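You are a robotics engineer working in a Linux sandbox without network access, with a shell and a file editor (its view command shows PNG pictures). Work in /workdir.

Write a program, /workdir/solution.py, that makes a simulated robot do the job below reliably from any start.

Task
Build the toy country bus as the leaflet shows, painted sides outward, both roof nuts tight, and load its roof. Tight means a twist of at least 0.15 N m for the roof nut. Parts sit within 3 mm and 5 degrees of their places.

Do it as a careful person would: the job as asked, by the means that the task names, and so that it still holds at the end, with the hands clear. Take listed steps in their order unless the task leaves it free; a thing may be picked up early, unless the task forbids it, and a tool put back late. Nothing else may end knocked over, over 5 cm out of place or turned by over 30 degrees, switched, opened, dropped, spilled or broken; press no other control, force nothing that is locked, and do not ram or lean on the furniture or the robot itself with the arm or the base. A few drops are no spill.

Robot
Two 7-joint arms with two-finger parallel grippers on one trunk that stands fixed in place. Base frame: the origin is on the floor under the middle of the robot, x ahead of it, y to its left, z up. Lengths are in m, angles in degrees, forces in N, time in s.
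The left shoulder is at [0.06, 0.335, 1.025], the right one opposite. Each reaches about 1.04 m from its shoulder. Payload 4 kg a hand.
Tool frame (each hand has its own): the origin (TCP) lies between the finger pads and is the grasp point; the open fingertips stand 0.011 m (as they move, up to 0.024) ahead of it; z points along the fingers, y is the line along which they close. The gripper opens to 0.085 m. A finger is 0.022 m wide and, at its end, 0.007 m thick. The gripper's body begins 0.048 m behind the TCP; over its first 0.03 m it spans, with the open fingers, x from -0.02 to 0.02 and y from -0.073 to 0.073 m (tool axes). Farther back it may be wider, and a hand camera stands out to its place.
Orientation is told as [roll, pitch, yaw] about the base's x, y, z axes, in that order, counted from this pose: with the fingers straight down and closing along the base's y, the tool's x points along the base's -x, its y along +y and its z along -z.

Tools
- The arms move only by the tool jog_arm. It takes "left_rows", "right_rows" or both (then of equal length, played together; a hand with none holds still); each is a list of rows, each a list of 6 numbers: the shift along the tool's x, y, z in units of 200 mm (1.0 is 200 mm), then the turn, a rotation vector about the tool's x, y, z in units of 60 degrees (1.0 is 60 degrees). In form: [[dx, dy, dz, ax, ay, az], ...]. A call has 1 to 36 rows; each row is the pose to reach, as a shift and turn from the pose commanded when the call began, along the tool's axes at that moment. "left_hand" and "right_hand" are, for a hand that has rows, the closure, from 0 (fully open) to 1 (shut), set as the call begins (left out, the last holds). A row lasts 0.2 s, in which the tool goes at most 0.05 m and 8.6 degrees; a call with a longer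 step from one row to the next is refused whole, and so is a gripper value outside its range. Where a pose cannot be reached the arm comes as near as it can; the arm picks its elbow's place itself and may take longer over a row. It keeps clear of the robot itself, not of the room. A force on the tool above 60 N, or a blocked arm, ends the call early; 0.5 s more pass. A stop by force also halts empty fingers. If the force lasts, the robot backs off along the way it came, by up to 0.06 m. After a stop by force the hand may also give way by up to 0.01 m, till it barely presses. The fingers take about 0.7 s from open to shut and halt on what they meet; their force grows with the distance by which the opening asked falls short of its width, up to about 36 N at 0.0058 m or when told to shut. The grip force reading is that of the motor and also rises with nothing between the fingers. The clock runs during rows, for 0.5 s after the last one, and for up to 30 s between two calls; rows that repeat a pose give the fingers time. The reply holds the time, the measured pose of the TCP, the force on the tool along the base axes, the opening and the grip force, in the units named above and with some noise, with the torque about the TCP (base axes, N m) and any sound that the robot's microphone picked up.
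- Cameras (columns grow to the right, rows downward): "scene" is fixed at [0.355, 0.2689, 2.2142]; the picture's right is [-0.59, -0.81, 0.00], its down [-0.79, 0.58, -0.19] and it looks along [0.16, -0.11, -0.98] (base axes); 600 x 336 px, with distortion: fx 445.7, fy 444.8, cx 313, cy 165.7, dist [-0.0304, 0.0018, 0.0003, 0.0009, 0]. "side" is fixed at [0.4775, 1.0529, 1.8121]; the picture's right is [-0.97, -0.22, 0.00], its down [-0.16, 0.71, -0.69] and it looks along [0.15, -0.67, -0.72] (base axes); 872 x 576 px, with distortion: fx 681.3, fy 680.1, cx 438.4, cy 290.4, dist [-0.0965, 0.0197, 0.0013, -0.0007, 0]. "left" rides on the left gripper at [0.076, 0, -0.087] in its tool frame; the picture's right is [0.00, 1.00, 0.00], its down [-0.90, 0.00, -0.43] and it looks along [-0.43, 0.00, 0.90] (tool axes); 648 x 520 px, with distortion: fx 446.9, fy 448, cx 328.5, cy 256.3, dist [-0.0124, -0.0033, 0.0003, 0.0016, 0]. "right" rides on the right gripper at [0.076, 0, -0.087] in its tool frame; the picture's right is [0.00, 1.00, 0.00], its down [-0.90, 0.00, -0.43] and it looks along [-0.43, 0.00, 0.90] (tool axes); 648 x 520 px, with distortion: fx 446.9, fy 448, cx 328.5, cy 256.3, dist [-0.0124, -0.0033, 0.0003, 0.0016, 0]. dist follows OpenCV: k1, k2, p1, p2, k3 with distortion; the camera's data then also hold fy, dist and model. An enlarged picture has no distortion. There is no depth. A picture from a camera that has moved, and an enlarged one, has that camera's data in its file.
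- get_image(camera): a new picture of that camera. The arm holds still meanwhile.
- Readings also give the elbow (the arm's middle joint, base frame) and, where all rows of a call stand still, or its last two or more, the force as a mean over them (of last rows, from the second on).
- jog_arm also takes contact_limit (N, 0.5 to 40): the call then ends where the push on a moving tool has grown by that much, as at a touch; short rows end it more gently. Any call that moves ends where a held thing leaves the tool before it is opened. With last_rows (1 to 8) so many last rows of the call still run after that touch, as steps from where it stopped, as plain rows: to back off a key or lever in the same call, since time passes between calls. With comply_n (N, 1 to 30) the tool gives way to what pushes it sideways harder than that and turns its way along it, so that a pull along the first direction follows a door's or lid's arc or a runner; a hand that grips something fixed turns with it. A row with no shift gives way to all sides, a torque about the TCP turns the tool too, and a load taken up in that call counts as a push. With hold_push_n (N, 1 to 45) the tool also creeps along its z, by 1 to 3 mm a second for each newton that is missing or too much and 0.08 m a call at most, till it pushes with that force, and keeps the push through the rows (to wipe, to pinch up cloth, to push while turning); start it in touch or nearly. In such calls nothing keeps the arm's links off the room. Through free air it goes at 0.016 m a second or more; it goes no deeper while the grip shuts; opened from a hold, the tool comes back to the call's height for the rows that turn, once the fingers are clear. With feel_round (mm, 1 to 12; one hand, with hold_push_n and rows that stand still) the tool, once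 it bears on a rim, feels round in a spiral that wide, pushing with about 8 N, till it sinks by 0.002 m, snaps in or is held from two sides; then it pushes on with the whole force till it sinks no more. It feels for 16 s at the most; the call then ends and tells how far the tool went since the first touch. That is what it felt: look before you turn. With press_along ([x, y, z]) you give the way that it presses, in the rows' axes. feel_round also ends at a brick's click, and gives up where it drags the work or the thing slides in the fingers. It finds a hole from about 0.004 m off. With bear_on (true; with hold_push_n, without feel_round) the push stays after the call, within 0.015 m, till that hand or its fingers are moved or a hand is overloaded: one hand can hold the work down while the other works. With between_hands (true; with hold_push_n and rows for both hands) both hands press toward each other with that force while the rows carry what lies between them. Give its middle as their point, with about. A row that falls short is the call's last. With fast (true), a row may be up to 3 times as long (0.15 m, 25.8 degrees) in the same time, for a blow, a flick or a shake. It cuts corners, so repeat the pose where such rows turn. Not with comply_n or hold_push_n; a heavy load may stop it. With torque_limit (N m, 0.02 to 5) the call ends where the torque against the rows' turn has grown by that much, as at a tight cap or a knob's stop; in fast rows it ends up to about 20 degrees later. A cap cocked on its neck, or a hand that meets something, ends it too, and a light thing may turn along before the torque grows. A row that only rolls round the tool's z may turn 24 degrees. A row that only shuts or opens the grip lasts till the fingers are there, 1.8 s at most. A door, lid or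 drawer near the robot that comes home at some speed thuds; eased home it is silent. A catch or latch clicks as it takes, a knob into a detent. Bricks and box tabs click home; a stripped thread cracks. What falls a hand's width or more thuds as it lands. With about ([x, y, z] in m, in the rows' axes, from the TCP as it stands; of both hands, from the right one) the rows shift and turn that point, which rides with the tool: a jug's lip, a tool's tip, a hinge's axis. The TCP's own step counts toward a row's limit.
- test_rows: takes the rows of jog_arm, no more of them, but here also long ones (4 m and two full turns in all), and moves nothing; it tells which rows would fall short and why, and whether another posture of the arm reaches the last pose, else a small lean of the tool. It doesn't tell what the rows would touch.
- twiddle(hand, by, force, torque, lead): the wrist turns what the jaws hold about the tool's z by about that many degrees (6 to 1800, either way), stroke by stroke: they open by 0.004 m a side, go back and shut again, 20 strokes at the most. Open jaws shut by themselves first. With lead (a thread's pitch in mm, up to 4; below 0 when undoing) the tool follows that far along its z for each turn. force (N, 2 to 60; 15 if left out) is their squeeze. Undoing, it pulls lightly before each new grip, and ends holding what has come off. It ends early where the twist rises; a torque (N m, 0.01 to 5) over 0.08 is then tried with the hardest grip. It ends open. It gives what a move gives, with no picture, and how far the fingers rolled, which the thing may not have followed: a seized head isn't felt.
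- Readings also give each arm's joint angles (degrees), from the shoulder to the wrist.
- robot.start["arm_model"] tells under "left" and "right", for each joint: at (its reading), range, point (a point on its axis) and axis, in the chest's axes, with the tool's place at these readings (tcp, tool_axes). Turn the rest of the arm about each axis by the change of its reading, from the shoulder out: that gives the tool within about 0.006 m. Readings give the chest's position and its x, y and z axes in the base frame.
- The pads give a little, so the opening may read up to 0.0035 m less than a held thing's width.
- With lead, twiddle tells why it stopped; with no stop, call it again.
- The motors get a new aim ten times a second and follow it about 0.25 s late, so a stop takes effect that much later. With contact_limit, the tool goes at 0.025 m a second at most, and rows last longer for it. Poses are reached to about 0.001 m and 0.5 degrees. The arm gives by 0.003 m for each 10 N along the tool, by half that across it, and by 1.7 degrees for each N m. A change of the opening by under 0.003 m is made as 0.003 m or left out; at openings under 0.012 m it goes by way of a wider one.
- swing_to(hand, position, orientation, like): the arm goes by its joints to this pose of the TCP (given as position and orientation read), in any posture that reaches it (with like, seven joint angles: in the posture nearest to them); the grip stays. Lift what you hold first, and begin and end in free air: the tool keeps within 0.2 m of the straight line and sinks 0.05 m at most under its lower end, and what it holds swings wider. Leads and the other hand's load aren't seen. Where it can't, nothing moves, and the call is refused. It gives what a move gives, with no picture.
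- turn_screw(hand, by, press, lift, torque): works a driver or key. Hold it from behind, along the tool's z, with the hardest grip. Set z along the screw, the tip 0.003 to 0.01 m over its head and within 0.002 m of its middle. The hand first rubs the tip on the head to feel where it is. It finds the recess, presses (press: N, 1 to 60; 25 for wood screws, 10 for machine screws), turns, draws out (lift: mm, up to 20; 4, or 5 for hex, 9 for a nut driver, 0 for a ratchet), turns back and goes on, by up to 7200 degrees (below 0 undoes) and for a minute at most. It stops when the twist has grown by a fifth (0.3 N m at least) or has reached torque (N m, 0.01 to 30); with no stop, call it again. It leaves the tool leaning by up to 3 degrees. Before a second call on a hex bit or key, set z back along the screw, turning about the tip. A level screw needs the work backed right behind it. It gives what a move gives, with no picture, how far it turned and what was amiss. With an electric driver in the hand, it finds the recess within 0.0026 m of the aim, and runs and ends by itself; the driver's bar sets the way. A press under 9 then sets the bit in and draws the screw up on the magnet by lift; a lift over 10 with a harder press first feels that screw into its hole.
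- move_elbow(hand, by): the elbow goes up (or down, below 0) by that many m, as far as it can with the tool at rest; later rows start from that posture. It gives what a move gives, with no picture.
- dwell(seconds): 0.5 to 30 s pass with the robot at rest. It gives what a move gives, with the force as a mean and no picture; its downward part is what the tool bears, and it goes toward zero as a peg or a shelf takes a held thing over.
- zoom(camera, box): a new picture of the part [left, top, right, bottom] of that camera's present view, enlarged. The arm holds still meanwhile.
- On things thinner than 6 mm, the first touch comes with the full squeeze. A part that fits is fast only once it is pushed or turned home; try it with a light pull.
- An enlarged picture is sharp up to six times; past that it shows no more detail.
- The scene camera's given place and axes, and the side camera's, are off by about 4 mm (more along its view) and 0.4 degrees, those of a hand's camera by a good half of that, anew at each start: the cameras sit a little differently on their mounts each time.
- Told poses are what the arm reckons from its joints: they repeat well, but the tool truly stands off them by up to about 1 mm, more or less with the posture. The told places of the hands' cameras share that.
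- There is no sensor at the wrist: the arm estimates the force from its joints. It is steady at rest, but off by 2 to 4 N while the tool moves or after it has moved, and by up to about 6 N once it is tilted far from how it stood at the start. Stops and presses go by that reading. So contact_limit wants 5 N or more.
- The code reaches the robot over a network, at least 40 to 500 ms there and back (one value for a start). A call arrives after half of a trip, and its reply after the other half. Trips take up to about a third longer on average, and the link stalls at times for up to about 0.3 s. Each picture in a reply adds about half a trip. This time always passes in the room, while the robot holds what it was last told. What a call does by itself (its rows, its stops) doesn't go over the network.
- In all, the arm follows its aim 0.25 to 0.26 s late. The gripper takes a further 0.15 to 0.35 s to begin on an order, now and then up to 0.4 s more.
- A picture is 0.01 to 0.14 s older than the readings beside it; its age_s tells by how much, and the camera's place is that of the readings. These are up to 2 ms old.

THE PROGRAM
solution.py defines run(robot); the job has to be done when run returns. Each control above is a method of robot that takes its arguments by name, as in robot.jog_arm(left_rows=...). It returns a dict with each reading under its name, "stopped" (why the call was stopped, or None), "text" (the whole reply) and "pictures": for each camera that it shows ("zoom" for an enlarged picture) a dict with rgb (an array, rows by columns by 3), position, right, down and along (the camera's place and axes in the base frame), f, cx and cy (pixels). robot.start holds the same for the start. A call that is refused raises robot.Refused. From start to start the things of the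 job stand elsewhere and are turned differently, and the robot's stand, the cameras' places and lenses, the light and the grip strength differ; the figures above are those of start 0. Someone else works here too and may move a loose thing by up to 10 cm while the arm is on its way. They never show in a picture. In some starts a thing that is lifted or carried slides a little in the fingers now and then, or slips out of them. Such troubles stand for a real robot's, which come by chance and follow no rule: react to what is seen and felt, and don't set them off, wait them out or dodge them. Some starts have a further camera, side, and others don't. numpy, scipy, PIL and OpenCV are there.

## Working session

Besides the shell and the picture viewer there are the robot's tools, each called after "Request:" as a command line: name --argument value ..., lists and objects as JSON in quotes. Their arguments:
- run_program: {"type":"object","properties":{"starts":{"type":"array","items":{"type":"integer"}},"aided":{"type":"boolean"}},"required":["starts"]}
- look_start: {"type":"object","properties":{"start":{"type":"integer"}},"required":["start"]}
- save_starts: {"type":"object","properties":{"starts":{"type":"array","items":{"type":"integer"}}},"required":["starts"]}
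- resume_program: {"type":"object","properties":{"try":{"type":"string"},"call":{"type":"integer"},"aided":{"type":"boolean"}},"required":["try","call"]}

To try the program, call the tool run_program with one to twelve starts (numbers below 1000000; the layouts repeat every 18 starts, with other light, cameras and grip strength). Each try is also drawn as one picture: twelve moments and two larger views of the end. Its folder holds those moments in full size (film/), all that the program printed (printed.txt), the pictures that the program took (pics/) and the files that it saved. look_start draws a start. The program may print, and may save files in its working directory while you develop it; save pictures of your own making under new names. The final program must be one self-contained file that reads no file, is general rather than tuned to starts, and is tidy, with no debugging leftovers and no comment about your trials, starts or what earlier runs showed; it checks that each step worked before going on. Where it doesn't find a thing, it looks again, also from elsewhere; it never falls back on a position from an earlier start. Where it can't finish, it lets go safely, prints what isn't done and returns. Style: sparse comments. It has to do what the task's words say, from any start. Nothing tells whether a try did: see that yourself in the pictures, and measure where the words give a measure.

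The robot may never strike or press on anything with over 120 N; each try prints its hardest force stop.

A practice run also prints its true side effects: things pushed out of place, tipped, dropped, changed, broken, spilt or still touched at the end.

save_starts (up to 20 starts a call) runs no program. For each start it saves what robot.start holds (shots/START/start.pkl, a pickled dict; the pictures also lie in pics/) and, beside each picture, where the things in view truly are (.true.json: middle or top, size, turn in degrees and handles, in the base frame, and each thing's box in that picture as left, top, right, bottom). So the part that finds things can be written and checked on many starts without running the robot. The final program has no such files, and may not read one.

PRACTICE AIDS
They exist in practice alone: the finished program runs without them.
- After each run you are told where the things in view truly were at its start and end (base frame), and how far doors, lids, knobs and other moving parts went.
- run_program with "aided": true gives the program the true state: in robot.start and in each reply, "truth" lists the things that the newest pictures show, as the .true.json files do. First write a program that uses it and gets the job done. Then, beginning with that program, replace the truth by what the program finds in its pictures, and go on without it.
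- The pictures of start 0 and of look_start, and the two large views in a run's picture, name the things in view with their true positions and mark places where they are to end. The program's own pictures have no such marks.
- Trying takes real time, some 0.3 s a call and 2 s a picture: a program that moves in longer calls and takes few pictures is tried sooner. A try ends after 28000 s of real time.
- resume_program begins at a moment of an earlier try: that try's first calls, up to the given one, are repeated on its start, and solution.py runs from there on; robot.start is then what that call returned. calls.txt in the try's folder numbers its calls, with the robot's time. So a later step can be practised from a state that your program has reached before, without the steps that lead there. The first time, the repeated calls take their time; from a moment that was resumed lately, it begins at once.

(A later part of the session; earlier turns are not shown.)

```bash
cd /workdir; cat src/p0_head.py src/p1_shapes.py src/p2_models.py
```

```text
"""Builds the toy country bus: finds the parts with the hand cameras, fits them in the
leaflet's order, tightens the roof nuts and loads the roof."""
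import collections
import contextlib
import functools
import itertools

import cv2
import numpy as np
from numpy.linalg import inv
from scipy.ndimage import gaussian_filter
from scipy.spatial import ConvexHull
from scipy.spatial.transform import Rotation

MM = 1e-3
UP = np.array([0.0, 0.0, 1.0])
HANDS = ('left', 'right')


# ---------------------------------------------------------------- frames

def unit(v):
    v = np.asarray(v, float)
    return v / np.maximum(np.linalg.norm(v, axis=-1, keepdims=True), 1e-12)


def frame(position=(0, 0, 0), axes=None):
    T = np.eye(4)
    T[:3, 3] = position
    if axes is not None:
        T[:3, :3] = axes
    return T


def turn(axis, degrees):
    return frame(axes=Rotation.from_euler(axis, degrees, degrees=True).as_matrix())


def upright(x, y, z, yaw):
    return frame((x, y, z)) @ turn('z', yaw)


def raised(T, height):
    return frame(height * UP) @ T


def apply(T, points):
    return np.asarray(points) @ T[:3, :3].T + T[:3, 3]


def twist(step):
    return frame(step[:3], Rotation.from_rotvec(step[3:]).as_matrix())


def untwist(T):
    return np.r_[T[:3, 3], Rotation.from_matrix(T[:3, :3]).as_rotvec()]


def gap(A, B):
    """Distance (m) and angle (degrees) between two poses."""
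    step = untwist(inv(A) @ B)
    return np.linalg.norm(step[:3]), np.degrees(np.linalg.norm(step[3:]))


def yaw_of(T):
    return np.degrees(np.arctan2(T[1, 0], T[0, 0]))


def wrap(degrees):
    return (degrees + 180) % 360 - 180


def spread(mm, degrees):
    return np.r_[np.ones(3) * mm * MM, np.radians(np.ones(3) * degrees)]


# ---------------------------------------------------------------- shapes (given in mm)

class Solid:
    """A convex piece. A decal is a flat patch of paint that faces one way."""

    def __init__(self, points, paint=None, bevel=0.0, decal=None):
        self.points = points = np.array(points, float) * MM
        self.paint, self.bevel, self.decal = paint, bevel * MM, decal
        self.hull = hull = ConvexHull(points)
        self.planes, face = np.unique(hull.equations.round(6) + 0.0, axis=0, return_inverse=True)
        self.edges = [(*points[np.delete(corners, k)], self.planes[face[i], :3], self.planes[face[j], :3])
                      for i, corners in enumerate(hull.simplices)
                      for k, j in enumerate(hull.neighbors[i]) if face[i] < face[j]]
        self.middle = (points.min(0) + points.max(0)) / 2
        self.radius = np.linalg.norm(points - self.middle, axis=1).max()

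    def holds(self, points):
        return (points @ self.planes[:, :3].T + self.planes[:, 3]).max(-1) < 0

    def moved(self, T):
        return Solid(apply(T, self.points) / MM, self.paint, self.bevel / MM,
                     None if self.decal is None else T[:3, :3] @ self.decal)

    def scatter(self, spacing):
        """Points strewn over the surface, with their normals."""
        chance = np.random.default_rng(1)
        corners = self.points[self.hull.simplices]
        area = np.linalg.norm(np.cross(corners[:, 1] - corners[:, 0], corners[:, 2] - corners[:, 0]), axis=1) / 2
        face = np.searchsorted(area.cumsum(), np.arange(0.5 * spacing ** 2, area.sum(), spacing ** 2))
        shares = chance.dirichlet((1, 1, 1), len(face))
        return np.einsum('ij,ijk->ik', shares, corners[face]), self.hull.equations[face, :3]

    def sample(self, spacing):
        """Points along the edges and, more thinly, on the faces."""
        edges = [np.linspace(a, b, int(np.linalg.norm(b - a) / spacing) + 2)[1:-1] for a, b, _, _ in self.edges]
        return np.vstack([self.points, self.scatter(2 * spacing)[0], *edges])


def box(x, y, z, paint=None, bevel=0.0, decal=None):
    x, y, z = [(-s, s) if np.isscalar(s) else s for s in (x, y, z)]
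    return Solid(list(itertools.product(x, y, z)), paint, bevel, decal)


def lathe(centre, profile, paint=None, axis=2, sides=16, decal=None):
    """A body turned about an axis, from (place along the axis, radius) pairs."""
    angles = (np.arange(sides) + 0.5) * 2 * np.pi / sides
    rings = [np.insert(np.c_[np.cos(angles), np.sin(angles)] * r + centre, axis, h, axis=1) for h, r in profile]
    return Solid(np.vstack(rings), paint, decal=decal)


def disc(centre, z, radius, paint):
    return lathe(centre, [(z, radius), (z + 0.05, radius)], paint, sides=20, decal=(0, 0, 1))


def peg(x, y, z):
    return lathe((x, y), [(z, 3), (z + 7.5, 3), (z + 9, 1.6)], 'peg', sides=12)


def stud(z):
    return lathe((0, 0), [(z, 2.95), (z + 15, 2.95), (z + 16, 2.0)], 'brass', sides=12)


class Shape:
    """Solids in a part's own frame: x to the bus's rear, z up, origin between its holes.

    mark is the paint that tells the part's front from its back."""

    def __init__(self, solids, spacing=2.5, mark=None, is_round=False):
        self.solids, self.mark, self.is_round = solids, mark, is_round
        self.body = [s for s in solids if s.decal is None]
        self.points = np.vstack([s.points for s in self.body])
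        self.middle = (self.points.min(0) + self.points.max(0)) / 2
        self.radius = np.linalg.norm(self.points - self.middle, axis=1).max()
        rows = []
        for owner, solid in enumerate(self.body + [s for s in solids if s.decal is not None]):
            for a, b, n1, n2 in solid.edges:
                a, b = np.array([a, b]) + np.outer((1, -1), unit(b - a)) * 0.7 * solid.bevel
                length = np.linalg.norm(b - a)
                if solid.decal is not None:
                    if max(n1 @ solid.decal, n2 @ solid.decal) < 0.99:
                        continue
                    n1 = n2 = np.array(solid.decal, float)
                count = max(1, int(length / (spacing * MM)) - 1)
                inset = solid.bevel * (n1 + n2) / (1 + n1 @ n2)
                smooth = solid.decal is None and n1 @ n2 > 0.85
                for k in range(count):
                    rows.append(np.r_[a + (b - a) * (k + 1) / (count + 1) - inset, unit(b - a), n1, n2,
                                      solid.bevel, smooth, min(1.0, length / (spacing * MM)), owner])
        self.edge = np.array(rows)

    def skin(self):
        """Points on the outer surface, their normals and their paints."""
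        spacing = np.sqrt(ConvexHull(self.points).area / 900)
        points, normals, paints = [], [], []
        for solid in filter(lambda s: s.paint, self.solids):
            p, n = solid.scatter(spacing)
            bare = ~np.any([other.holds(p + 0.025 * MM * n) for other in self.solids], axis=0)
            points, normals, paints = points + [p[bare]], normals + [n[bare]], paints + [solid.paint] * bare.sum()
        return np.vstack(points), np.vstack(normals), np.array(paints)

    def cloud(self):
        return np.vstack([solid.sample(5 * MM) for solid in self.body])

    def centre(self):
        """The centre of mass."""
        return np.average([s.points.mean(0) for s in self.body], 0, [s.hull.volume for s in self.body])

    def rests(self):
        """The poses in which the shape lies still over the origin, the upright one first."""
        planes = np.unique(ConvexHull(self.points).equations.round(4) + 0.0, axis=0)
        found = []
        for plane in planes[np.argsort(planes[:, 2])]:
            up = -unit(plane[:3])
            T = frame(axes=Rotation.align_vectors([UP], [up])[0].as_matrix())
            points = apply(T, self.points - self.centre)
            foot = points[points[:, 2] < points[:, 2].min() + 0.1 * MM]
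            margin = -ConvexHull(foot[:, :2], qhull_options='QJ').equations[:, 2].max()
            if margin > max(1.5 * MM, -0.04 * foot[0, 2]) and not (self.is_round and abs(up[1]) > 0.01):
                found.append(frame((*-apply(T, self.middle)[:2], -apply(T, self.points)[:, 2].min())) @ T)
        return found

    def rest_like(self, T):
        return max(self.rests, key=lambda rest: rest[2, :3] @ T[2, :3])

    def unrolled(self, T):
        """A round shape that doesn't stand is rolled about its axis until its y lies level."""
        if self.is_round and abs(T[2, 2]) < 0.995:
            return T @ turn('z', np.degrees(np.arctan2(T[2, 1], T[2, 0])))
        return T

    def laid(self, T, level):
        """The pose nearest to T in which the shape rests on that level."""
        rest = self.rest_like(T)
        tip = Rotation.align_vectors([UP], [T[:3, :3] @ rest[2, :3]])[0].as_matrix()
        T = frame(apply(T, self.middle), tip @ T[:3, :3]) @ frame(-self.middle)
        return raised(T, level + rest[2, 3] - T[2, 3])

    def misfit(self, T, goal):
        """How far the foot stands above its place at the most, and how far beside it."""
        if self.is_round:
            T = T @ turn('z', yaw_of(inv(T) @ goal))
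        foot = 0.8 * self.points[self.points[:, 2] < self.points[:, 2].min() + MM]
        off = apply(T, foot) - apply(goal, foot)
        return off[:, 2].max(), np.linalg.norm(off[:, :2], axis=1).max()

    def offset(self, T, U):
        """How far the shape's points lie apart in two poses at the most."""
        if self.is_round:
            T = T @ turn('z', yaw_of(inv(T) @ U))
        return np.linalg.norm(apply(T, self.points) - apply(U, self.points), axis=1).max()

    def holds(self, points):
        return np.any([solid.holds(points) for solid in self.body], axis=0)

    def outline(self, eye):
        """Points, directions and weights of the edges that face an eye given in this frame."""
        centre, along, n1, n2 = np.split(self.edge[:, :12], 4, axis=1)
        bevel, smooth, weight, owner = self.edge[:, 12:].T
        ray = unit(eye - centre)
        face1, face2 = (ray * n1).sum(1), (ray * n2).sum(1)
        rim = (face1 > 0) != (face2 > 0)
        crease = (face1 > 0) & (face2 > 0) & (smooth == 0)
        outward = unit(np.cross(along, ray))
        outward *= np.sign((outward * (n1 + n2)).sum(1))[:, None]
        points = centre + bevel[:, None] * np.where(rim[:, None], outward, unit(n1 + n2))
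        keep = (rim | crease) & (np.abs((along * ray).sum(1)) < 0.97)
        keep[keep] = ~hidden(self.body, points[keep], eye, -0.15 * MM, owner[keep])
        facing = np.where(smooth, 1.0, np.minimum(np.maximum(face1, face2) / 0.25, 1.0))
        return points[keep], along[keep], (weight * facing * np.exp(-(crease * bevel) / MM))[keep]


def hidden(solids, points, eye, margin, owner=-1):
    """Which points have one of the solids between them and the eye."""
    ray = eye - points
    reach = unit(ray)
    blocked = np.zeros(len(points), bool)
    for k, solid in enumerate(solids):
        offset = solid.middle - points
        miss = (offset ** 2).sum(1) - np.maximum((offset * reach).sum(1), 0) ** 2
        near = np.flatnonzero((miss < (solid.radius + 2 * abs(margin)) ** 2) & ~blocked & (owner != k))
        if len(near):
            room = margin - solid.planes[:, 3] - points[near] @ solid.planes[:, :3].T
            rate = ray[near] @ solid.planes[:, :3].T
            t = room / np.where(np.abs(rate) < 1e-12, 1e-12, rate)
            enter = np.where(rate <= -1e-12, t, 0).max(1)
            leave = np.where(rate > -1e-12, t, 1).min(1)
            blocked[near] = enter < leave
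    return blocked


SEAT_X = dict(green=-45.5, orange=-3.5, purple=38.5, teal=80.5)
SCREEN_X, TAIL_X, BOARD_X, BOARD_Y = -84.5, 122.5, 19.0, 45.0
DECK_PEGS = ([(-158.6, -20), (-158.6, 20), (-135.6, 0), (-108.6, 0), (155.5, 14), (155.5, 38)]
             + [(x, y) for x in (SCREEN_X, TAIL_X) for y in (-30, 30)]
             + [(x, y) for x in SEAT_X.values() for y in (-22, 22)]
             + [(BOARD_X + x, y) for x in (-74.5, 74.5) for y in (-BOARD_Y, BOARD_Y)])
ROOF_PEGS = [(-122, -25), (-122, 25), (-58, 22), (-34, 22), (-58, -22), (-34, -22),
             (2, 24), (26, 24), (12, -22), (66, 0)]
ROOF_HOLES, ROOF_TOP = (-96.7, 110.3), 8.5


# The leaflet's steps: each part with what it stands on and its place there (mm, degrees).
STEPS = [('bonnet', 'chassis', (-122.1, 0, 0, 0)), ('grille', 'chassis', (-158.6, 0, 0, 0)),
         ('tailboard', 'chassis', (TAIL_X, 0, 0, 0)), ('windscreen', 'chassis', (SCREEN_X, 0, 0, 0)),
         *[(f'{paint} seat', 'chassis', (x, 0, 0, 0)) for paint, x in SEAT_X.items()],
         ('board', 'chassis', (BOARD_X, BOARD_Y, 0, 180)), ('board', 'chassis', (BOARD_X, -BOARD_Y, 0, 0)),
         ('roof', 'chassis', (SCREEN_X - ROOF_HOLES[0], 0, 88, 0)),
         *[('nut', 'roof', (x, 0, ROOF_TOP, 0)) for x in ROOF_HOLES],
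         ('ladder', 'chassis', (155.5, 26, 0, 0)), ('crest', 'roof', (-122.2, 0, ROOF_TOP, 0)),
         ('wheel', 'roof', (66.2, 0, ROOF_TOP, 0)), ('churn', 'roof', (12.1, -22, ROOF_TOP, 0)),
         ('suitcase', 'roof', (14.1, 24, ROOF_TOP, 0)), ('oranges', 'roof', (-46, 22, ROOF_TOP, 0)),
         ('sack', 'roof', (-46, -22, ROOF_TOP, 0))]
LOCKED_IN = [k for k, (kind, _, _) in enumerate(STEPS) if kind.split()[-1] in ('tailboard', 'windscreen', 'seat', 'board', 'nut')]
HOLES = {'board': (74.5, 0, 0), 'crest': (0, 25, 0)}
ALIKE_BOTH_WAYS = ('bonnet', 'ladder', 'suitcase', 'oranges', 'sack')


def seat(paint):
    return Shape([box(13, 37, (0, 19.7), paint), box((5, 13), 37, (19.7, 49.5), paint, 2.0)])


def make_shapes():
    arch = [(28, 28), (24.2, 35.2), (14, 39.3), (0, 40.5)]
    shapes = {
        'chassis': Shape(
            [box((-167.2, 168.2), 52, (-11.5, 0), 'wood'), box((-160, 150), 35, (-30, -12), 'black')]
            + [lathe((x, -28), [(s * 55.5, 19.5), (s * 58, 22), (s * 66, 22), (s * 68, 19.5)], 'black', axis=1, sides=24)
               for x in (-123, 74.5) for s in (-1, 1)]
            + [peg(x, y, 0) for x, y in DECK_PEGS], spacing=3.0),
        'bonnet': Shape([box(28, 28, (0, 28), 'red'), Solid([(x, s * y, z) for x in (-27.7, 27.7) for s in (-1, 1) for y, z in arch], 'red')]),
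        'grille': Shape([box(7, 34, (0, 42), 'grey'), box((-17, -7), 44.7, (0.7, 9.5), 'black', 1.5)]
                        + [lathe((y, 28.5), [(-8.7, 6), (-7, 6)], 'yellow', axis=0) for y in (-23.5, 23.5)]),
        'windscreen': Shape(
            [box(8, 50, (0, 44), 'yellow'), box(6, 50, (78, 88), 'yellow', 1.0), stud(88),
             lathe((-22, 32), [(8, 12), (12, 12)], 'black', axis=0)]
            + [box(5, y, (44, 78), 'yellow', 1.0) for y in ((-50, -40), (40, 50))] + [box(4.5, 3, (44, 78), 'yellow', 1.0)],
            mark='black'),
        'tailboard': Shape([box(8, 50, (0, 88), 'blue'), stud(88),
                            box((8, 8.05), 44, (8, 80), 'not blue', decal=(1, 0, 0))], mark='not blue'),
        'board': Shape([box(93.5, 6, (0, 22), 'cream'),
                        box(92, (-6.05, -6), (1, 21), 'not cream', decal=(0, -1, 0))], mark='not cream'),
        'roof': Shape(
            [box((-130, 129.4), 56, (0, ROOF_TOP), 'cream')] + [box((-72.7, 86.7), y, (ROOF_TOP, 22.6), 'red', 1.0) for y in ((-55.7, -49.6), (49.6, 55.7))]
            + [peg(x, y, ROOF_TOP) for x, y in ROOF_PEGS] + [disc((x, 0), ROOF_TOP, 3.7, 'black') for x in ROOF_HOLES], spacing=3.0),
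        'nut': Shape([lathe((0, 0), [(2.5, 13), (12, 13)], 'brass', sides=12), lathe((0, 0), [(0, 7), (2.5, 7)], 'black'),
                      disc((0, 0), 12, 3.4, 'black')], is_round=True),
        'ladder': Shape([box(11, 20, (0, 11.5), 'red')]
                        + [box(4, y, (10.5, 103.3), 'red', 0.8) for y in ((-19, -13), (13, 19))]
                        + [box(3, 14, (z - 2.5, z + 2.5), 'cream', 1.0) for z in (30.5, 52, 73.2, 94.5)]),
        'crest': Shape([box(6, 42, (0, 22), 'green'),
                        box((-6.05, -6), 40, (2, 20), 'not green', decal=(-1, 0, 0))], mark='not green'),
        'wheel': Shape([lathe((0, 0), [(0, 22), (14, 22)], 'black', sides=24),
                        disc((0, 0), 14, 12.6, 'yellow'), disc((0, 0), 14.05, 3.5, 'black')], is_round=True),
        'churn': Shape([lathe((0, 0), [(0, 13.6), (28.5, 13.6), (32.5, 12.6), (37, 9)], 'grey', sides=20),
                        lathe((0, 0), [(37, 9.3), (42.9, 9.3)], 'grey', sides=20)], is_round=True),
        'suitcase': Shape([box(23.6, 9.8, (0, 34), 'brown')]
                          + [box(x, 10.3, (2, 34.4), 'cream') for x in ((-16, -12), (12, 16))]),
        'oranges': Shape([box(21, 16, (0, 21.2), 'peg')]
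                         + [lathe((x, y), [(22, 6.2), (24.9, 5.5), (27.1, 3.5), (28.2, 0.6)], 'orange', sides=12)
                            for x in (-13, 0, 13) for y in (-7, 7)]),
        'sack': Shape([box(21, 14, (0, 13), 'tan'), box(24.3, 17, (11.3, 30.5), 'tan', 8.0)]
                      + [box(17, y, (31, 31.05), 'green', decal=(0, 0, 1)) for y in ((-6.5, -3.5), (3.5, 6.5))]),
        'table': Shape([box(350, 550, (-30, 0), 'table')], spacing=8.0),
        'leaflet': Shape([Solid([(x, y, z) for x in (-210, 210) for y, z in ((0, 0), (0, 5), (148, 262), (151, 260))], 'paper'),
                          box(210, (5, 190), (0, 3))], spacing=6.0),
    }
    shapes.update({f'{paint} seat': seat(paint) for paint in SEAT_X})
    return shapes


SHAPES = make_shapes()
```

```bash
cd /workdir; cat src/p3_fit.py src/p4_arm.py
```

```text
# ---------------------------------------------------------------- pictures and edge fitting

Fit = collections.namedtuple('Fit', 'pose quality extent')


class View:
    """A picture, freed of distortion, with its camera's pose and the things that may block it."""

    def __init__(self, picture, mount=np.eye(4)):
        self.rgb = picture['rgb']
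        self.K = np.array([[picture['f'], 0, picture['cx']],
                           [0, picture.get('fy', picture['f']), picture['cy']], [0, 0, 1.0]])
        if 'dist' in picture:
            self.rgb = cv2.undistort(self.rgb, self.K, np.array(picture['dist'], float))
        axes = Rotation.from_matrix(np.c_[picture['right'], picture['down'], picture['along']])
        self.told = frame(picture['position'], axes.as_matrix())
        self.pose = self.told @ mount
        self.size = np.array(self.rgb.shape[1::-1])
        self.tone = self.rgb.astype(np.float32) + 40
        self.blockers = []

    @property
    def eye(self):
        return self.pose[:3, 3]

    def project(self, points):
        local = apply(inv(self.pose), points)
        return (local / np.maximum(local[..., 2:], 1e-3)) @ self.K[:2].T

    def cast(self, pixel, z):
        """Where a pixel's ray meets the level z."""
        ray = self.pose[:3, :3] @ np.linalg.solve(self.K, np.r_[pixel, 1])
        return self.eye + ray * (z - self.eye[2]) / min(ray[2], -1e-3)

    def sees(self, points, others=()):
        pixels = self.project(points)
        seen = ((pixels > 6) & (pixels < self.size - 7)).all(1)
        for shape, T in [*self.blockers, *others]:
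            back = inv(T)
            seen[seen] = ~hidden(shape.body, apply(back, points[seen]), apply(back, self.eye), 0.0)
        return seen


class Profiles:
    """Edge strength across a shape's outline in one view, and how the outline moves with the pose."""

    def __init__(self, view, shape, T, basis, sigma, others):
        points, along, weight = shape.outline(apply(inv(T), view.eye))
        points, along = apply(T, points), along @ T[:3, :3].T
        seen = view.sees(points, others)
        points, along, self.weight = points[seen], along[seen], weight[seen]
        self.points, self.count = points, len(points)
        if not self.count:
            return
        pixels = view.project(points)
        tangent = unit(view.project(points + 1e-4 * along) - pixels)
        normal = tangent @ np.array([[0, 1.0], [-1.0, 0]])
        shift = np.stack([((view.project(points + 1e-5 * axis) - pixels) * normal).sum(1) / 1e-5
                          for axis in basis[:3, :3].T], 1)
        self.J = np.c_[shift, np.cross(apply(inv(basis), points), shift)]
        self.doubt = np.median(np.linalg.norm(self.J * sigma, axis=1))
        self.step = max(0.5, self.doubt / 6)
        self.offsets = np.arange(-30, 31) * self.step
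        tone = cv2.GaussianBlur(view.tone, (0, 0), max(0.7, self.step))
        lines = 0
        for slide in (-1.5, 0, 1.5):
            grid = (pixels + slide * tangent)[:, None] + self.offsets[None, :, None] * normal[:, None]
            lines = lines + cv2.remap(tone, grid.astype(np.float32), None, cv2.INTER_LINEAR,
                                      borderMode=cv2.BORDER_REPLICATE) / 3
        rise = np.gradient(lines, axis=1) / min(self.step, 1.0)
        slope, contrast = np.linalg.norm(rise, axis=2), np.linalg.norm(rise / lines, axis=2)
        strength = contrast ** 2 / (contrast ** 2 + 0.04 ** 2)
        left, mid, right = slope[:, :-2], slope[:, 1:-1], slope[:, 2:]
        peak = (mid > left) & (mid >= right)
        self.peaks = np.pad(np.where(peak, strength[:, 1:-1], 0), ((0, 0), (1, 1)))
        bend = np.minimum(left - 2 * mid + right, -1e-9)
        self.places = self.offsets + np.pad(np.where(peak, (left - right) / (2 * bend), 0), ((0, 0), (1, 1))) * self.step

    def score(self, steps):
        blurred = cv2.GaussianBlur(self.peaks.astype(np.float32), (13, 1), 1.6)
        index = np.clip(np.rint(steps @ self.J.T / self.step).astype(int) + 30, 0, 60)
        return np.minimum(blurred, 0.25)[np.arange(self.count), index] @ self.weight

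    def pull(self, step, width):
        """For each sample, the offset to the edges near it and the trust in that."""
        miss = self.places - (self.J @ step)[:, None]
        share = self.peaks * np.exp(-0.5 * (miss / (width * self.step)) ** 2)
        total = share.sum(1)
        return (share * miss).sum(1) / np.maximum(total, 1e-9), total / (total + 0.15)


def fit(shape, T, views, sigma, others=(), axes=None):
    """Moves the pose T until the shape's edges lie on those in the views.

    sigma is the doubt in T along and about the axes (the base's if left out).
    Returns the pose, the share of the outline that found an edge, and how much of the outline shows."""
    chance = np.random.default_rng(0)
    basis = frame(apply(T, shape.middle), axes)
    total = np.zeros(6)
    for scale in (1.0, 0.35, 0.1, 0.0):
        now = basis @ twist(total) @ inv(basis) @ T
        centre = basis @ frame(total[:3])
        sets = [Profiles(view, shape, now, centre, sigma * scale, others) for view in views]
        sets = [s for s in sets if s.count > 4]
        if not sets:
            return Fit(T, 0.0, 0.0)
        step = np.zeros(6)
        if max(s.doubt for s in sets) > 0.8:
            steps = chance.normal(size=(2500, 6)) * sigma * scale
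            steps[0] = 0
            step = steps[np.argmax(sum(s.score(steps) for s in sets))]
        for width in (3.0, 2.5, 2.0, 1.5, 1.5, 1.5):
            H, g = np.diag(sigma ** -2.0), -(total + step) / sigma ** 2
            for s in sets:
                miss, trust = s.pull(step, width)
                w = trust * s.weight / (2.5 * s.step) ** 2 / (1 + s.weight.sum() / 30)
                H, g = H + s.J.T @ (s.J * w[:, None]), g + s.J.T @ (w * miss)
            step = step + np.linalg.solve(H, g)
        extent = sum(s.weight.sum() for s in sets)
        quality = sum(s.pull(step, 2.0)[1] @ s.weight for s in sets) / extent / 0.87
        total = np.r_[total[:3] + step[:3], untwist(twist(step) @ twist(total))[3:]]
    return Fit(basis @ twist(total) @ inv(basis) @ T, quality, extent)


# ---------------------------------------------------------------- the arms

DOWN = np.diag([-1.0, 1.0, -1.0, 1.0])
CAMERA = frame(np.array([75.8, 0, -86.75]) * MM) @ turn('y', -25.48) @ turn('z', 90)
WIDE = 85 * MM
UPPER_ARM, FOREARM, WRIST = 0.4208, 0.3143, 0.3095
STRETCH = UPPER_ARM + FOREARM - 5 * MM


class Trouble(Exception):
    """A step that did not work out."""


def tool_pose(position, yaw, lean=(0, 0)):
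    """The hand pointing down, rolled by yaw, then tipped by a level rotation vector (degrees)."""
    return twist(np.r_[position, np.radians(lean), 0]) @ turn('z', yaw) @ DOWN


def fingertip(width):
    """How far the fingertips stand ahead of the TCP at this opening."""
    return np.sqrt((57.15 * MM) ** 2 - (width / 2 - 5 * MM) ** 2) - 32.5 * MM


def open_pads():
    half, tip = 42.65, fingertip(85.3 * MM) / MM
    profile = [(10.85, tip - 37.1), (10.85, tip - 4), (10.3, tip - 2), (8.85, tip - 0.55), (6.85, tip)]
    return Shape([Solid([(s * x, side * (half + y), z) for x, z in profile for s in (-1, 1) for y in layer])
                  for side in (-1, 1) for layer in ((0, 1.5), (1.5, 6.7))], spacing=1.5)


@functools.lru_cache(None)
def gripper(millimetres):
    """The hand's solids in the tool frame at an opening."""
    h, t = millimetres / 2, fingertip(millimetres * MM) / MM
    links = [(11.0, [(h, t), (h + 7, t), (h + 7, t - 37.5), (h, t - 37.5)]),
             (7.5, [(h + 6, t - 6), (h + 13.5, t - 15), (h + 13.5, t - 38), (h + 6, t - 38)]),
             (14.5, [(h + 6, t - 36), (h + 15, t - 33), (h + 33, t - 41), (h + 33, t - 56), (h + 3, t - 50)]),
             (15.0, [(h + 34, t - 42), (h + 20, t - 50), (45, -96), (68, -96), (max(66, h + 34), -68)]),
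             (19.5, [(h + 2, t - 38), (h + 15, t - 38), (h + 15, t - 52), (22, -90), (4, -90), (h + 1, t - 48)])]
    fingers = [Solid([(s * x, side * y, z) for y, z in profile for s in (-1, 1)])
               for x, profile in links for side in (-1, 1)]
    camera = Solid([(x, y, z) for x, z in ((58, -93), (88, -80), (104, -110), (85, -140), (30, -140)) for y in (-19, 19)])
    return Shape(fingers + [
        box(22, 40, (-100, -47)), lathe((0, 0), [(-140, 41), (-76, 41)]), box((-58, -28), 19, (-126, -81)), camera,
        lathe((0, 0), [(-360, 50), (-140, 50)]), box((0, 90), 48, (-200, -133))], spacing=1000)


class Arm:
    def __init__(self, robot, hand):
        self.robot, self.hand = robot, hand
        self.side = 1 if hand == 'left' else -1
        self.shoulder = np.array(robot.start['chest position']) + robot.start['arm_model'][hand]['point'][1]
        self.note(robot.start)
        self.aim, self.readings = self.pose, 1
        self.mount, self.bias = np.eye(4), np.eye(4)
        self.held, self.span = None, None
        self.grip = self.first_grip = None

    def note(self, reply):
        turned = Rotation.from_euler('xyz', reply[f'{self.hand}_orientation'], degrees=True)
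        self.pose = frame(reply[f'{self.hand}_position'], turned.as_matrix()) @ DOWN
        self.width = reply[f'{self.hand}_gripper_width']
        self.bend, self.roll = reply[f'{self.hand}_joint angles'][5:]

    def command(self, control, **arguments):
        try:
            reply = getattr(self.robot, control)(**arguments)
        except self.robot.Refused as refusal:
            raise Trouble(f'the {self.hand} arm refused: {refusal}')
        self.note(reply)
        return reply

    @property
    def tool(self):
        """The tool's pose as the camera's data tell it, which differs a little from the readings."""
        return self.pose @ self.bias

    def attitude(self, T):
        """The yaw and lean that tool_pose takes, with the yaw within the last joint's travel."""
        axis = np.cross(-UP, T[:3, 2])
        lean = unit(axis) * np.arctan2(np.linalg.norm(axis), -T[2, 2])
        middle = 180 + self.bearing(T) - (self.side * self.roll if T is self.aim else 0)
        yaw = yaw_of(twist(np.r_[0, 0, 0, -lean]) @ T @ DOWN)
        return middle + wrap(yaw - middle), np.degrees(lean[:2])

    def bearing(self, T):
        x, y, _ = T[:3, 3] - WRIST * T[:3, 2] - self.shoulder
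        return np.degrees(np.arctan2(y, x))

    def slack(self, T):
        """How far the pose lies within this arm's reach (m); below zero it is out of reach."""
        reach = T[:3, 3] - WRIST * T[:3, 2] - self.shoulder
        distance = np.linalg.norm(reach)
        slack = STRETCH - distance
        if slack < 0:
            return slack
        ahead = reach / distance
        along = (UPPER_ARM ** 2 - FOREARM ** 2 + distance ** 2) / (2 * distance)
        elbow = along * ahead + np.sqrt(max(UPPER_ARM ** 2 - along ** 2, 0)) * unit(UP - ahead[2] * ahead)
        bend = np.degrees(np.arccos(np.clip(unit(reach - elbow) @ T[:3, 2], -1, 1)))
        roll = abs(self.attitude(T)[0] - 180 - self.bearing(T))
        return min(slack, (110 - bend) * 3 * MM, (135 - roll) * 3 * MM, distance - 0.33)

    def ease(self, T):
        """The slack at a pose and at the height that it is entered from."""
        slack = self.slack(raised(T, 30 * MM))
        return min(slack, self.slack(T)) if slack > -15 * MM else slack

    def within(self, T):
        """The pose, drawn level toward the shoulder if it is too far off."""
        reach = T[:3, 3] - WRIST * T[:3, 2] - self.shoulder
        level = np.sqrt(max(STRETCH ** 2 - reach[2] ** 2, 0))
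        return frame(unit(reach * (1, 1, 0)) * min(0, level - np.hypot(*reach[:2]))) @ T

    def viewpoint(self, eye, target):
        """The easiest pose that puts the camera at eye, looking at the target."""
        along = unit(np.subtract(target, eye))
        right = unit(np.cross(along, (1, 0, 0.01)))
        camera = frame(eye, np.c_[right, np.cross(along, right), along])
        poses = [camera @ turn('z', roll) @ inv(CAMERA) for roll in range(0, 360, 15)]
        return max(poses, key=lambda T: min(self.slack(T), 30 * MM) + 0.002 * T[0, 0] - 0.03 * T[2, 2])

    def line(self, start, goal, step=45 * MM):
        """Poses from one to the other in steps that a row can take.

        From one strong lean to another the hand goes by way of upright, else the wrist may flip over."""
        (yaw0, lean0), (yaw1, lean1) = self.attitude(start), self.attitude(goal)
        out, back, across = np.linalg.norm([lean0, lean1, lean1 - lean0], axis=1)
        upright_at = out / (out + back) if max(out, back) > 35 and min(out, back, across / 3) > 8 else None
        swing = np.hypot(yaw1 - yaw0, out + back if upright_at else across)
        shift = goal[:3, 3] - start[:3, 3]
        count = int(max(np.linalg.norm(shift) / step, swing / 7.5)) + 1
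        knots, leans = ((0, upright_at, 1), (lean0, (0, 0), lean1)) if upright_at else ((0, 1), (lean0, lean1))
        return [tool_pose(start[:3, 3] + s * shift, yaw0 + s * (yaw1 - yaw0), [np.interp(s, knots, part) for part in zip(*leans)])
                for s in np.arange(1, count + 1) / count]

    def follow(self, poses, opening=None, **options):
        """Runs through the poses. Returns why it ended early, or None."""
        if opening is not None:
            options[f'{self.hand}_hand'] = float(np.clip(1 - opening / WIDE, 0, 1))
        count = next((k for k, T in enumerate(poses) if k == 36 or (k and gap(self.aim, T)[1] > 165)), len(poses))
        rows = [(untwist(inv(self.aim) @ T) / np.repeat([0.2, np.pi / 3], 3)).tolist() for T in poses[:count]]
        reply = self.command('jog_arm', **{f'{self.hand}_rows': rows}, **options)
        stopped = reply['stopped'] or ('out of reach' if 'out of reach' in reply['text'] else None)
        if stopped:
            self.aim, self.readings = self.pose, 0
            return stopped
        self.aim = poses[count - 1]
        return self.follow(poses[count:], **options) if count < len(poses) else None

    def glide(self, goal, opening=None, step=45 * MM, **options):
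        poses = self.line(self.aim, goal @ inv(self.bias), step)
        return self.follow([self.within(T) for T in poses], opening, **options)

    def settle(self):
        """In free air, draws the reckoned command toward the readings; a stop leaves it unsure."""
        self.readings += 1
        self.aim = self.aim @ twist(untwist(inv(self.aim) @ self.pose) * max(0.15, 1 / (self.readings + 0.3)))

    def jaws(self, opening):
        self.follow([self.aim], opening)
        return self.width

    def grips(self):
        return self.width > max(self.span - 5 * MM, 1.5 * MM)

    def tighten(self, torque, pitch):
        """Turns what stands between the jaws clockwise: by how much, and whether the twist rose to the torque."""
        reply = self.command('twiddle', hand=self.hand, by=1800, force=15, torque=torque, lead=pitch / MM)
        self.aim, self.readings = self.pose, 0
        return reply['fingers rolled'], 'rose to the torque' in (reply['stopped'] or '')

    def unwind(self):
        """Swings the arm into the posture that it had at the start; the hand comes back to its pose."""
        angles = Rotation.from_matrix((self.aim @ DOWN)[:3, :3]).as_euler('xyz', degrees=True)
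        self.command('swing_to', hand=self.hand, position=self.aim[:3, 3].tolist(), orientation=angles.tolist(),
                     like=list(self.robot.start['arm_model'][self.hand]['at']))
        self.aim, self.readings = self.pose, 0

    def picture(self):
        return self.robot.get_image(camera=self.hand)['pictures'][self.hand]

    def view(self, picture):
        """The picture as a view that knows where this hand was."""
        view = View(picture, self.mount)
        view.tool = view.told @ inv(CAMERA)
        view.blockers = [(Shape(gripper(round(self.width / MM)).body[:10], spacing=1000), view.tool)]
        return view

    def look(self):
        view = self.view(self.picture())
        self.bias = inv(self.pose) @ view.tool
        return view

    def calibrate(self, pictures):
        """Finds how the camera sits on its mount from where the open fingers show."""
        views = [View(picture) for picture in pictures]
        for view in views:
            view.pose = CAMERA
        shift = fit(open_pads(), np.eye(4), views, spread(1.9, 0.2)).pose
        self.mount = inv(CAMERA) @ inv(shift) @ CAMERA
```

```bash
cd /workdir; cat src/p5_find.py
```

```text
# ---------------------------------------------------------------- finding things by colour and outline

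# Hue, saturation and log brightness, in a picture balanced so that the table top reads TABLE_TONE,
# then the spreads of saturation, hue (as a distance in the colour plane) and brightness.
TABLE_TONE = np.array([0.84, 0.93, 1.0])
PAINTS = dict(
    table=(210, 0.16, -0.05, 0.05, 0.025, 0.3), shadow=(203, 0.13, -0.8, 0.04, 0.025, 0.35),
    red=(2, 0.6, 0.05, 0.13, 0.06, 0.5), orange=(25, 0.53, 0.15, 0.12, 0.06, 0.4),
    yellow=(45, 0.44, 0.1, 0.13, 0.05, 0.45), brass=(41, 0.45, -0.2, 0.11, 0.05, 0.55),
    wood=(31, 0.33, 0.25, 0.07, 0.04, 0.3), peg=(28, 0.43, -0.35, 0.1, 0.05, 0.55),
    tan=(44, 0.28, -0.05, 0.09, 0.05, 0.5), brown=(13, 0.39, -0.55, 0.1, 0.05, 0.55),
    green=(137, 0.37, -0.3, 0.12, 0.07, 0.55), teal=(186, 0.52, -0.25, 0.13, 0.05, 0.55),
    blue=(223, 0.55, -0.15, 0.11, 0.05, 0.6), purple=(270, 0.41, -0.35, 0.12, 0.06, 0.55),
    cream=(190, 0.035, 0.45, 0.05, 0.03, 0.3), paper=(25, 0.08, 0.35, 0.07, 0.04, 0.3),
    grey=(210, 0.06, 0.35, 0.045, 0.025, 0.3), black=(0, 0.02, -1.7, 0.18, 0.15, 0.5))
LEAFLET_FRINGE = 14


def grown(mask, pixels):
    return cv2.dilate(mask.astype(np.uint8), np.ones((2 * pixels + 1,) * 2, np.uint8)) > 0


def silhouette(view, shape, T, grow=0):
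    mask = np.zeros(view.rgb.shape[:2], np.uint8)
    for solid in shape.body:
        pixels = np.clip(view.project(apply(T, solid.points)), -4000, 4000)
        cv2.fillConvexPoly(mask, cv2.convexHull(np.rint(pixels).astype(np.int32)), 1)
    return grown(mask, grow)


def render(view, placed):
    """For each pixel, the distance to the nearest of the placed shapes and its paint there."""
    rays = unit(np.insert(np.indices(view.size).T, 2, 1, -1) @ (view.pose[:3, :3] @ inv(view.K)).T)
    depth, paints = np.full(rays.shape[:2], np.inf), np.full(rays.shape[:2], '', '<U9')
    for shape, T in placed:
        for solid in shape.solids:
            pixels = np.clip(view.project(apply(T, solid.points)), 0, view.size).astype(int)
            window = tuple(map(slice, pixels.min(0)[::-1], pixels.max(0)[::-1] + 1))
            normals = solid.planes[:, :3] @ T[:3, :3].T
            rate = rays[window] @ normals.T + 1e-12
            reach = (normals @ (T[:3, 3] - view.eye) - solid.planes[:, 3]) / rate
            enter, leave = np.where(rate < 0, reach, 0).max(-1), np.where(rate > 0, reach, np.inf).min(-1)
            hit = enter < np.minimum(leave, depth[window])
            depth[window][hit], paints[window][hit] = enter[hit], solid.paint or 'paper'
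    return depth, paints


def table_grid(table, step, inset=10 * MM):
    """Places on the table top, in rows from its near edge."""
    x, y, _ = SHAPES['table'].points.max(0) - inset
    return apply(table, np.stack(np.meshgrid(np.arange(-x, x, step), np.arange(-y, y, step), 0, indexing='ij'), -1)[:, :, 0])


def on_table(table, points, inset=0.0):
    return (np.abs(apply(inv(table), points)[..., :2]) < SHAPES['table'].points.max(0)[:2] - inset).all(-1)


class Colours:
    """How much each pixel of a view speaks for a paint rather than for the table or anything else."""

    def __init__(self, view, table):
        self.view = view
        self.open = np.ones(view.rgb.shape[:2], bool)
        for shape, T in view.blockers:
            self.open &= ~silhouette(view, shape, T, 3)
        self.ground = silhouette(view, SHAPES['table'], table)
        self.depth = np.full(self.open.size, np.inf, np.float32)
        rgb = cv2.GaussianBlur(view.rgb.astype(np.float32), (0, 0), 0.8) + 4
        index, usable = self.index(table_grid(table, 8 * MM))
        usable[50:] &= usable[:50].sum() < 100
        tones = np.log(rgb.reshape(-1, 3)[index[usable]])
        tones = np.c_[tones - tones.mean(1, keepdims=True), tones.mean(1) / 8]
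        mode = max(tones[::20], key=lambda tone: (np.linalg.norm(tones - tone, axis=1) < 0.03).sum())
        mode = tones[np.linalg.norm(tones - mode, axis=1) < 0.04].mean(0)
        rgb *= TABLE_TONE / np.exp(mode[:3] + 8 * mode[3])
        value = rgb.max(2)
        self.chroma = (rgb @ np.exp(2j * np.pi * np.arange(3) / 3) / value).astype(np.complex64)
        self.value = np.log(value)
        self.plain = np.abs(self.chroma - TABLE_TONE @ np.exp(2j * np.pi * np.arange(3) / 3)) < 0.12
        self.rest = np.logaddexp(np.logaddexp(self.density('table') - 0.7, self.density('shadow') - 3), -2.0)
        self.maps = {}

    def offsets(self, paint):
        """How many spreads each pixel lies from a paint in saturation, hue and brightness."""
        hue, saturation, value, *widths = PAINTS[paint]
        off = self.chroma * np.complex64(np.exp(-1j * np.radians(hue))) - saturation
        return [d / w for d, w in zip((off.real, off.imag, self.value - value), widths)]

    def density(self, paint, slack=1.0):
        volume = 15.7 * slack ** 3 * np.prod(PAINTS[paint][3:])
        return -0.5 * sum((d / slack) ** 2 for d in self.offsets(paint)) - np.float32(np.log(volume))

    def expect(self, placed):
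        """Takes known things as the background, so that what lies on them still shows."""
        depth, paints = render(self.view, placed)
        self.depth[:] = depth.ravel()
        self.ground |= np.isfinite(depth)
        self.open &= self.ground
        for paint in set(np.unique(paints)) - {''}:
            region = grown(paints == paint, LEAFLET_FRINGE if paint == 'paper' else 2)
            if paint in PAINTS and paint != 'paper':
                density = np.where(region, self.density(paint, 1.3) + 1, -np.inf)
                self.rest, self.plain = np.logaddexp(self.rest, density), self.plain | (density > -1)
            else:
                self.open &= ~region

    def evidence(self, paint, index):
        """From -1 to 1, how much these pixels speak for the paint."""
        if paint not in self.maps:
            if paint.startswith('not '):
                odds = np.minimum(np.hypot(*self.offsets(paint[4:])[:2]) - 2.5, -np.log(np.exp(self.rest) - 0.13) / 2)
            else:
                odds = (self.density(paint) - self.rest) / 2
            self.maps[paint] = np.rint(127 * np.tanh(odds)).ravel().astype(np.int8)
        return self.maps[paint][index] / 127

    def index(self, points):
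        """Each point's pixel, and whether that shows anything not yet accounted for."""
        pixels = np.rint(self.view.project(points)).astype(int)
        inside = ((pixels >= 0) & (pixels < self.view.size)).all(-1)
        index = np.where(inside, pixels[..., 1] * self.view.size[0] + pixels[..., 0], 0)
        ahead = ((points - self.view.eye) ** 2).sum(-1) < (self.depth[index] + 3 * MM) ** 2
        return index, inside & ahead & self.open.ravel()[index]


def colour_score(sights, shape, rotation, places, count=None, only=None):
    """How well the paints agree with the views, for a shape turned so and put at each of the places.

    Returns the summed evidence and its mean."""
    points, normals, paints = shape.skin
    total, weight = np.zeros(len(places)), np.zeros(len(places))
    for sight in sights:
        eye = (sight.view.eye - places.mean(0)) @ rotation
        facing = (unit(eye - points) * normals).sum(1)
        keep = np.flatnonzero((facing > 0.1) & (paints == (only or paints)))
        stride = max(1, len(keep) // count) if count else 1
        keep = keep[::stride] if count else keep[~hidden(shape.body, points[keep], eye, -0.1 * MM)]
        index, usable = sight.index(places[:, None] + points[keep] @ rotation.T)
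        share = usable * facing[keep] * stride / np.linalg.norm(eye) / (paints == (only or paints)).sum()
        for paint in set(paints[keep]):
            columns = paints[keep] == paint
            total += (sight.evidence(paint, index[:, columns]) * share[:, columns]).sum(1)
        weight += share.sum(1)
    return total, total / (weight + 0.2)


def apron_score(sights, shape, T):
    """How far the thing's surroundings look like bare table."""
    total, weight = 0.0, 40.0
    for sight in sights:
        ring = silhouette(sight.view, shape, T, 6) & ~silhouette(sight.view, shape, T, 2) & sight.open & sight.ground
        total, weight = total + sight.plain[ring].sum() * 2 - ring.sum(), weight + ring.sum()
    return total / weight


def mark_score(sights, shape, T):
    """How much better the shape's mark shows as it stands than turned half round."""
    ahead, behind = [colour_score(sights, shape, U[:3, :3], U[None, :3, 3], only=shape.mark)[1][0]
                     for U in (T, T @ turn('z', 180))]
    return ahead - behind


def hole_shade(views, shape, T, hole):
    """The brightness on the upper face where a pair of holes would show, over that beside them."""
    row = np.outer([-8, -1, 1, 8], unit(hole)) * MM + shape.points[:, 2].max() * UP
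    shades = []
    for view, side in itertools.product(views, (1, -1)):
        points = apply(T, row + np.multiply(hole, side * MM))
        if view.sees(points).all():
            u, v = np.rint(view.project(points)).astype(int).T
            tone = view.tone[v, u].mean(1)
            shades.append(tone[1:3].mean() / tone[::3].min())
    return np.median(shades or [1.0])


def suspects(sights, shape, rest, table, count):
    """The places on the table where the shape's chief paint shows most."""
    points, _, paints = shape.skin
    paint = max(sorted(set(paints)), key=list(paints).count)
    step = 4 * MM
    grid, heat = table_grid(table, step), 0
    for height in np.percentile(apply(rest, points[paints == paint])[:, 2], (35, 70, 97)):
        grid[..., 2] = height
        total, weight = 0, 0.5
        for sight in sights:
            index, usable = sight.index(grid)
            usable &= sight.ground.ravel()[index]
            total, weight = total + usable * (sight.evidence(paint, index) + 1) / 2, weight + usable
        heat = heat + (total / weight) ** 2
    width = 0.3 * shape.radius / step
    heat = cv2.GaussianBlur(heat, (0, 0), width) - 0.8 * cv2.GaussianBlur(heat, (0, 0), 3 * width)
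    for _ in range(count):
        best = np.unravel_index(heat.argmax(), heat.shape)
        if heat[best] < 0.01:
            return
        yield grid[best] * (1, 1, 0)
        heat[np.linalg.norm(grid - grid[best], axis=2) < 0.8 * shape.radius] = 0


def sweep(sights, shape, T, step, yaws, count=70):
    """For each turn of the pose about its middle, the level shift at which the colours agree best."""
    offsets = np.array(list(itertools.product(np.arange(-5, 6) * step, np.arange(-5, 6) * step, [0])))
    middle = frame(apply(T, shape.middle))
    tries = []
    for yaw in yaws:
        U = middle @ turn('z', yaw) @ inv(middle) @ T
        sums, means = colour_score(sights, shape, U[:3, :3], offsets + U[:3, 3], count)
        tries.append((sums.max(), means[sums.argmax()], frame(offsets[sums.argmax()]) @ U))
    return sorted(tries, key=lambda t: -t[0])


def rate(sights, shape, T, quality):
    """The merit of a pose, from the quality of its edges, its colours and its surroundings."""
    return quality + colour_score(sights, shape, T[:3, :3], T[None, :3, 3])[1][0] + 0.5 * apron_score(sights, shape, T)


def judge(sights, shape, T, others):
    """Fits a guessed pose on the table to the edges, and rates it."""
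    views, step = [s.view for s in sights], max(3 * MM, shape.radius / 15)
    doubt = np.r_[step, step, 1 * MM, np.radians([0.2, 0.2, 4])]
    T = fit(shape, T, views, doubt, others).pose
    T, quality, _ = fit(shape, T, views, doubt / 3, others)
    return rate(sights, shape, T, quality), T


def search(sights, shape, table, others, yaws=range(0, 360, 10)):
    """The likely poses of a shape that stands upright on the table, best first, with their merit."""
    rest = frame((*-shape.middle[:2], table[2, 3] - shape.points[:, 2].min()))
    step = max(2 * MM, shape.radius / 15)
    guesses = []
    for place in suspects(sights, shape, rest, table, 6):
        near = [s for s in sights if s.index(apply(frame(place) @ rest, shape.points))[1].any()]
        tries = sweep(near, shape, frame(place) @ rest, step, [0] if shape.is_round else yaws)
        by_quarter = {round(yaw_of(inv(tries[0][2]) @ T) / 90) % 4: (score, T) for _, score, T in reversed(tries)}
        for score, T in by_quarter.values():
            for share in (1, 0.5) if score > -0.2 else ():
                _, score, T = sweep(near, shape, T, share * step, np.arange(-2, 3) * 3 * share)[0]
            if on_table(table, apply(T, shape.middle)):
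                guesses.append((score, T, near))
    guesses = sorted(guesses, key=lambda g: -g[0])[:6]
    return sorted((judge(near, shape, T, others) for score, T, near in guesses if score > 0), key=lambda f: -f[0])


def blobs(sights, shape, relief, table):
    """The places, on the table or on top of things, where the shape's paints show in several views."""
    paints, step = list(shape.skin[2]), 5 * MM
    grid = table_grid(table, step, 0)[:, :, None] + np.arange(0.5, 40)[:, None] * step * UP
    low = relief.lift(grid[..., None, :]) > -40 * MM
    for paint in (p for p in sorted(set(paints)) if paints.count(p) > 0.15 * len(paints)):
        total, weight = 0, 0.7
        for sight in sights:
            index, usable = sight.index(grid[low])
            total, weight = total + usable * (sight.evidence(paint, index) + 1) / 2, weight + usable
        heat = np.zeros(low.shape, np.float32)
        heat[low] = (total / weight) ** 3
        heat = gaussian_filter(heat, np.array([1, 1, 0.3]) * 0.25 * shape.radius / step)
        floor = 0.2 * heat.max()
        for _ in range(3):
            best = np.unravel_index(heat.argmax(), heat.shape)
            if heat[best] > floor:
                yield grid[best]
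            heat[np.linalg.norm(grid - grid[best], axis=-1) < 0.8 * shape.radius] = 0


def evolve(sights, shape, place, level):
    """Poses near a place in which the shape's colours agree with the views, bred from all its rests."""
    chance = np.random.default_rng(0)
    points, normals, paints = (column[::8] for column in shape.skin)
    points, corners = points - shape.middle, shape.points[ConvexHull(shape.points).vertices] - shape.middle
    turns = np.array([(turn('z', yaw) @ rest)[:3, :3] for rest in shape.rests for yaw in range(0, 360, 20)])
    middles = np.tile(place, (len(turns), 1))
    for scale in 0.72 ** np.arange(10):
        brood = 2400 // len(turns)
        steps = chance.normal(size=(len(turns), brood, 6)) * scale * np.repeat([3 * MM + 0.12 * shape.radius, 0.3], 3)
        steps[..., 3:5] *= chance.choice([0, 1], steps.shape[:2] + (1,))
        steps[:, 0] = 0
        R = Rotation.from_rotvec(steps[..., 3:].reshape(-1, 3)).as_matrix() @ np.repeat(turns, brood, 0)
        t = (middles[:, None] + steps[..., :3]).reshape(-1, 3)
        t[:, 2] = np.maximum(t[:, 2], level - (R[:, 2] @ corners.T).min(1))
        P, N, score = points @ R.swapaxes(1, 2) + t[:, None], normals @ R.swapaxes(1, 2), 0
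        for sight in sights:
            index, usable = sight.index(P)
            share = np.maximum(N @ unit(sight.view.eye - place), 0) * usable
            score += sum((sight.evidence(p, index[:, paints == p]) * share[:, paints == p]).sum(1) for p in set(paints))
        best = score.reshape(-1, brood).argmax(1) + np.arange(len(turns)) * brood
        best = best[np.argsort(-score[best])[:max(8, 2 * len(best) // 3)]]
        turns, middles = R[best], t[best]
    return [(s, frame(m, axes) @ frame(-shape.middle)) for s, m, axes in zip(score[best], middles, turns)]


def judge_freely(sights, shape, T, level, others):
    """Like judge, for a shape that may lie askew. One that nearly rests on the table is laid there."""
    views = [s.view for s in sights]
    for mm, degrees in ((3, 8), (1.5, 4)):
        T, quality, _ = fit(shape, T, views, spread(mm, degrees), others)
    T = shape.unrolled(T)
    flat = shape.laid(T, level)
    sink = apply(T, shape.points)[:, 2] - apply(flat, shape.points)[:, 2]
    if np.abs(sink).max() < 4 * MM:
        merit, flat = judge(sights, shape, flat, others)
        return merit + 0.1, shape.laid(flat, level)
    height = apply(T, shape.points)[:, 2].min() - level
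    return rate(sights, shape, T, quality) - (height < -3 * MM), T


def search_freely(sights, shape, places, level, others, last):
    """The best pose of a shape that may lie any way up near one of the places, with its merit.

    Where the pictures leave a choice, it is taken to stand upright and to point as it last did."""
    guesses = sorted((guess for place in places for guess in evolve(sights, shape, place, level)), key=lambda g: -g[0])
    distinct = []
    for score, T in guesses:
        if score > 0.6 * guesses[0][0] and all(np.abs(np.abs(T[:3, :3].T @ U[:3, :3]) - np.eye(3)).max() > 0.25
                                               or gap(T, U)[0] > 2.2 * shape.radius for U in distinct):
            distinct.append(T)
    lengths, middle = np.ptp(shape.points, axis=0) ** 4, frame(shape.middle)
    best = (0, last)
    for T in [last] + distinct[:5]:
        T = judge_freely(sights, shape, T, level, others)[1]
        for flip in (np.eye(4), *(turn(axis, 180) for axis in 'xyz')):
            merit, U = judge_freely(sights, shape, T @ middle @ flip @ inv(middle), level, others)
            likeness = 0 if shape.is_round else np.average(np.diag(U[:3, :3].T @ last[:3, :3]), weights=lengths)
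            merit += 0.12 * (U[2, 2] > 0.9) + 0.05 * likeness
            best = max(best, (merit, U), key=lambda found: found[0])
    return best
```

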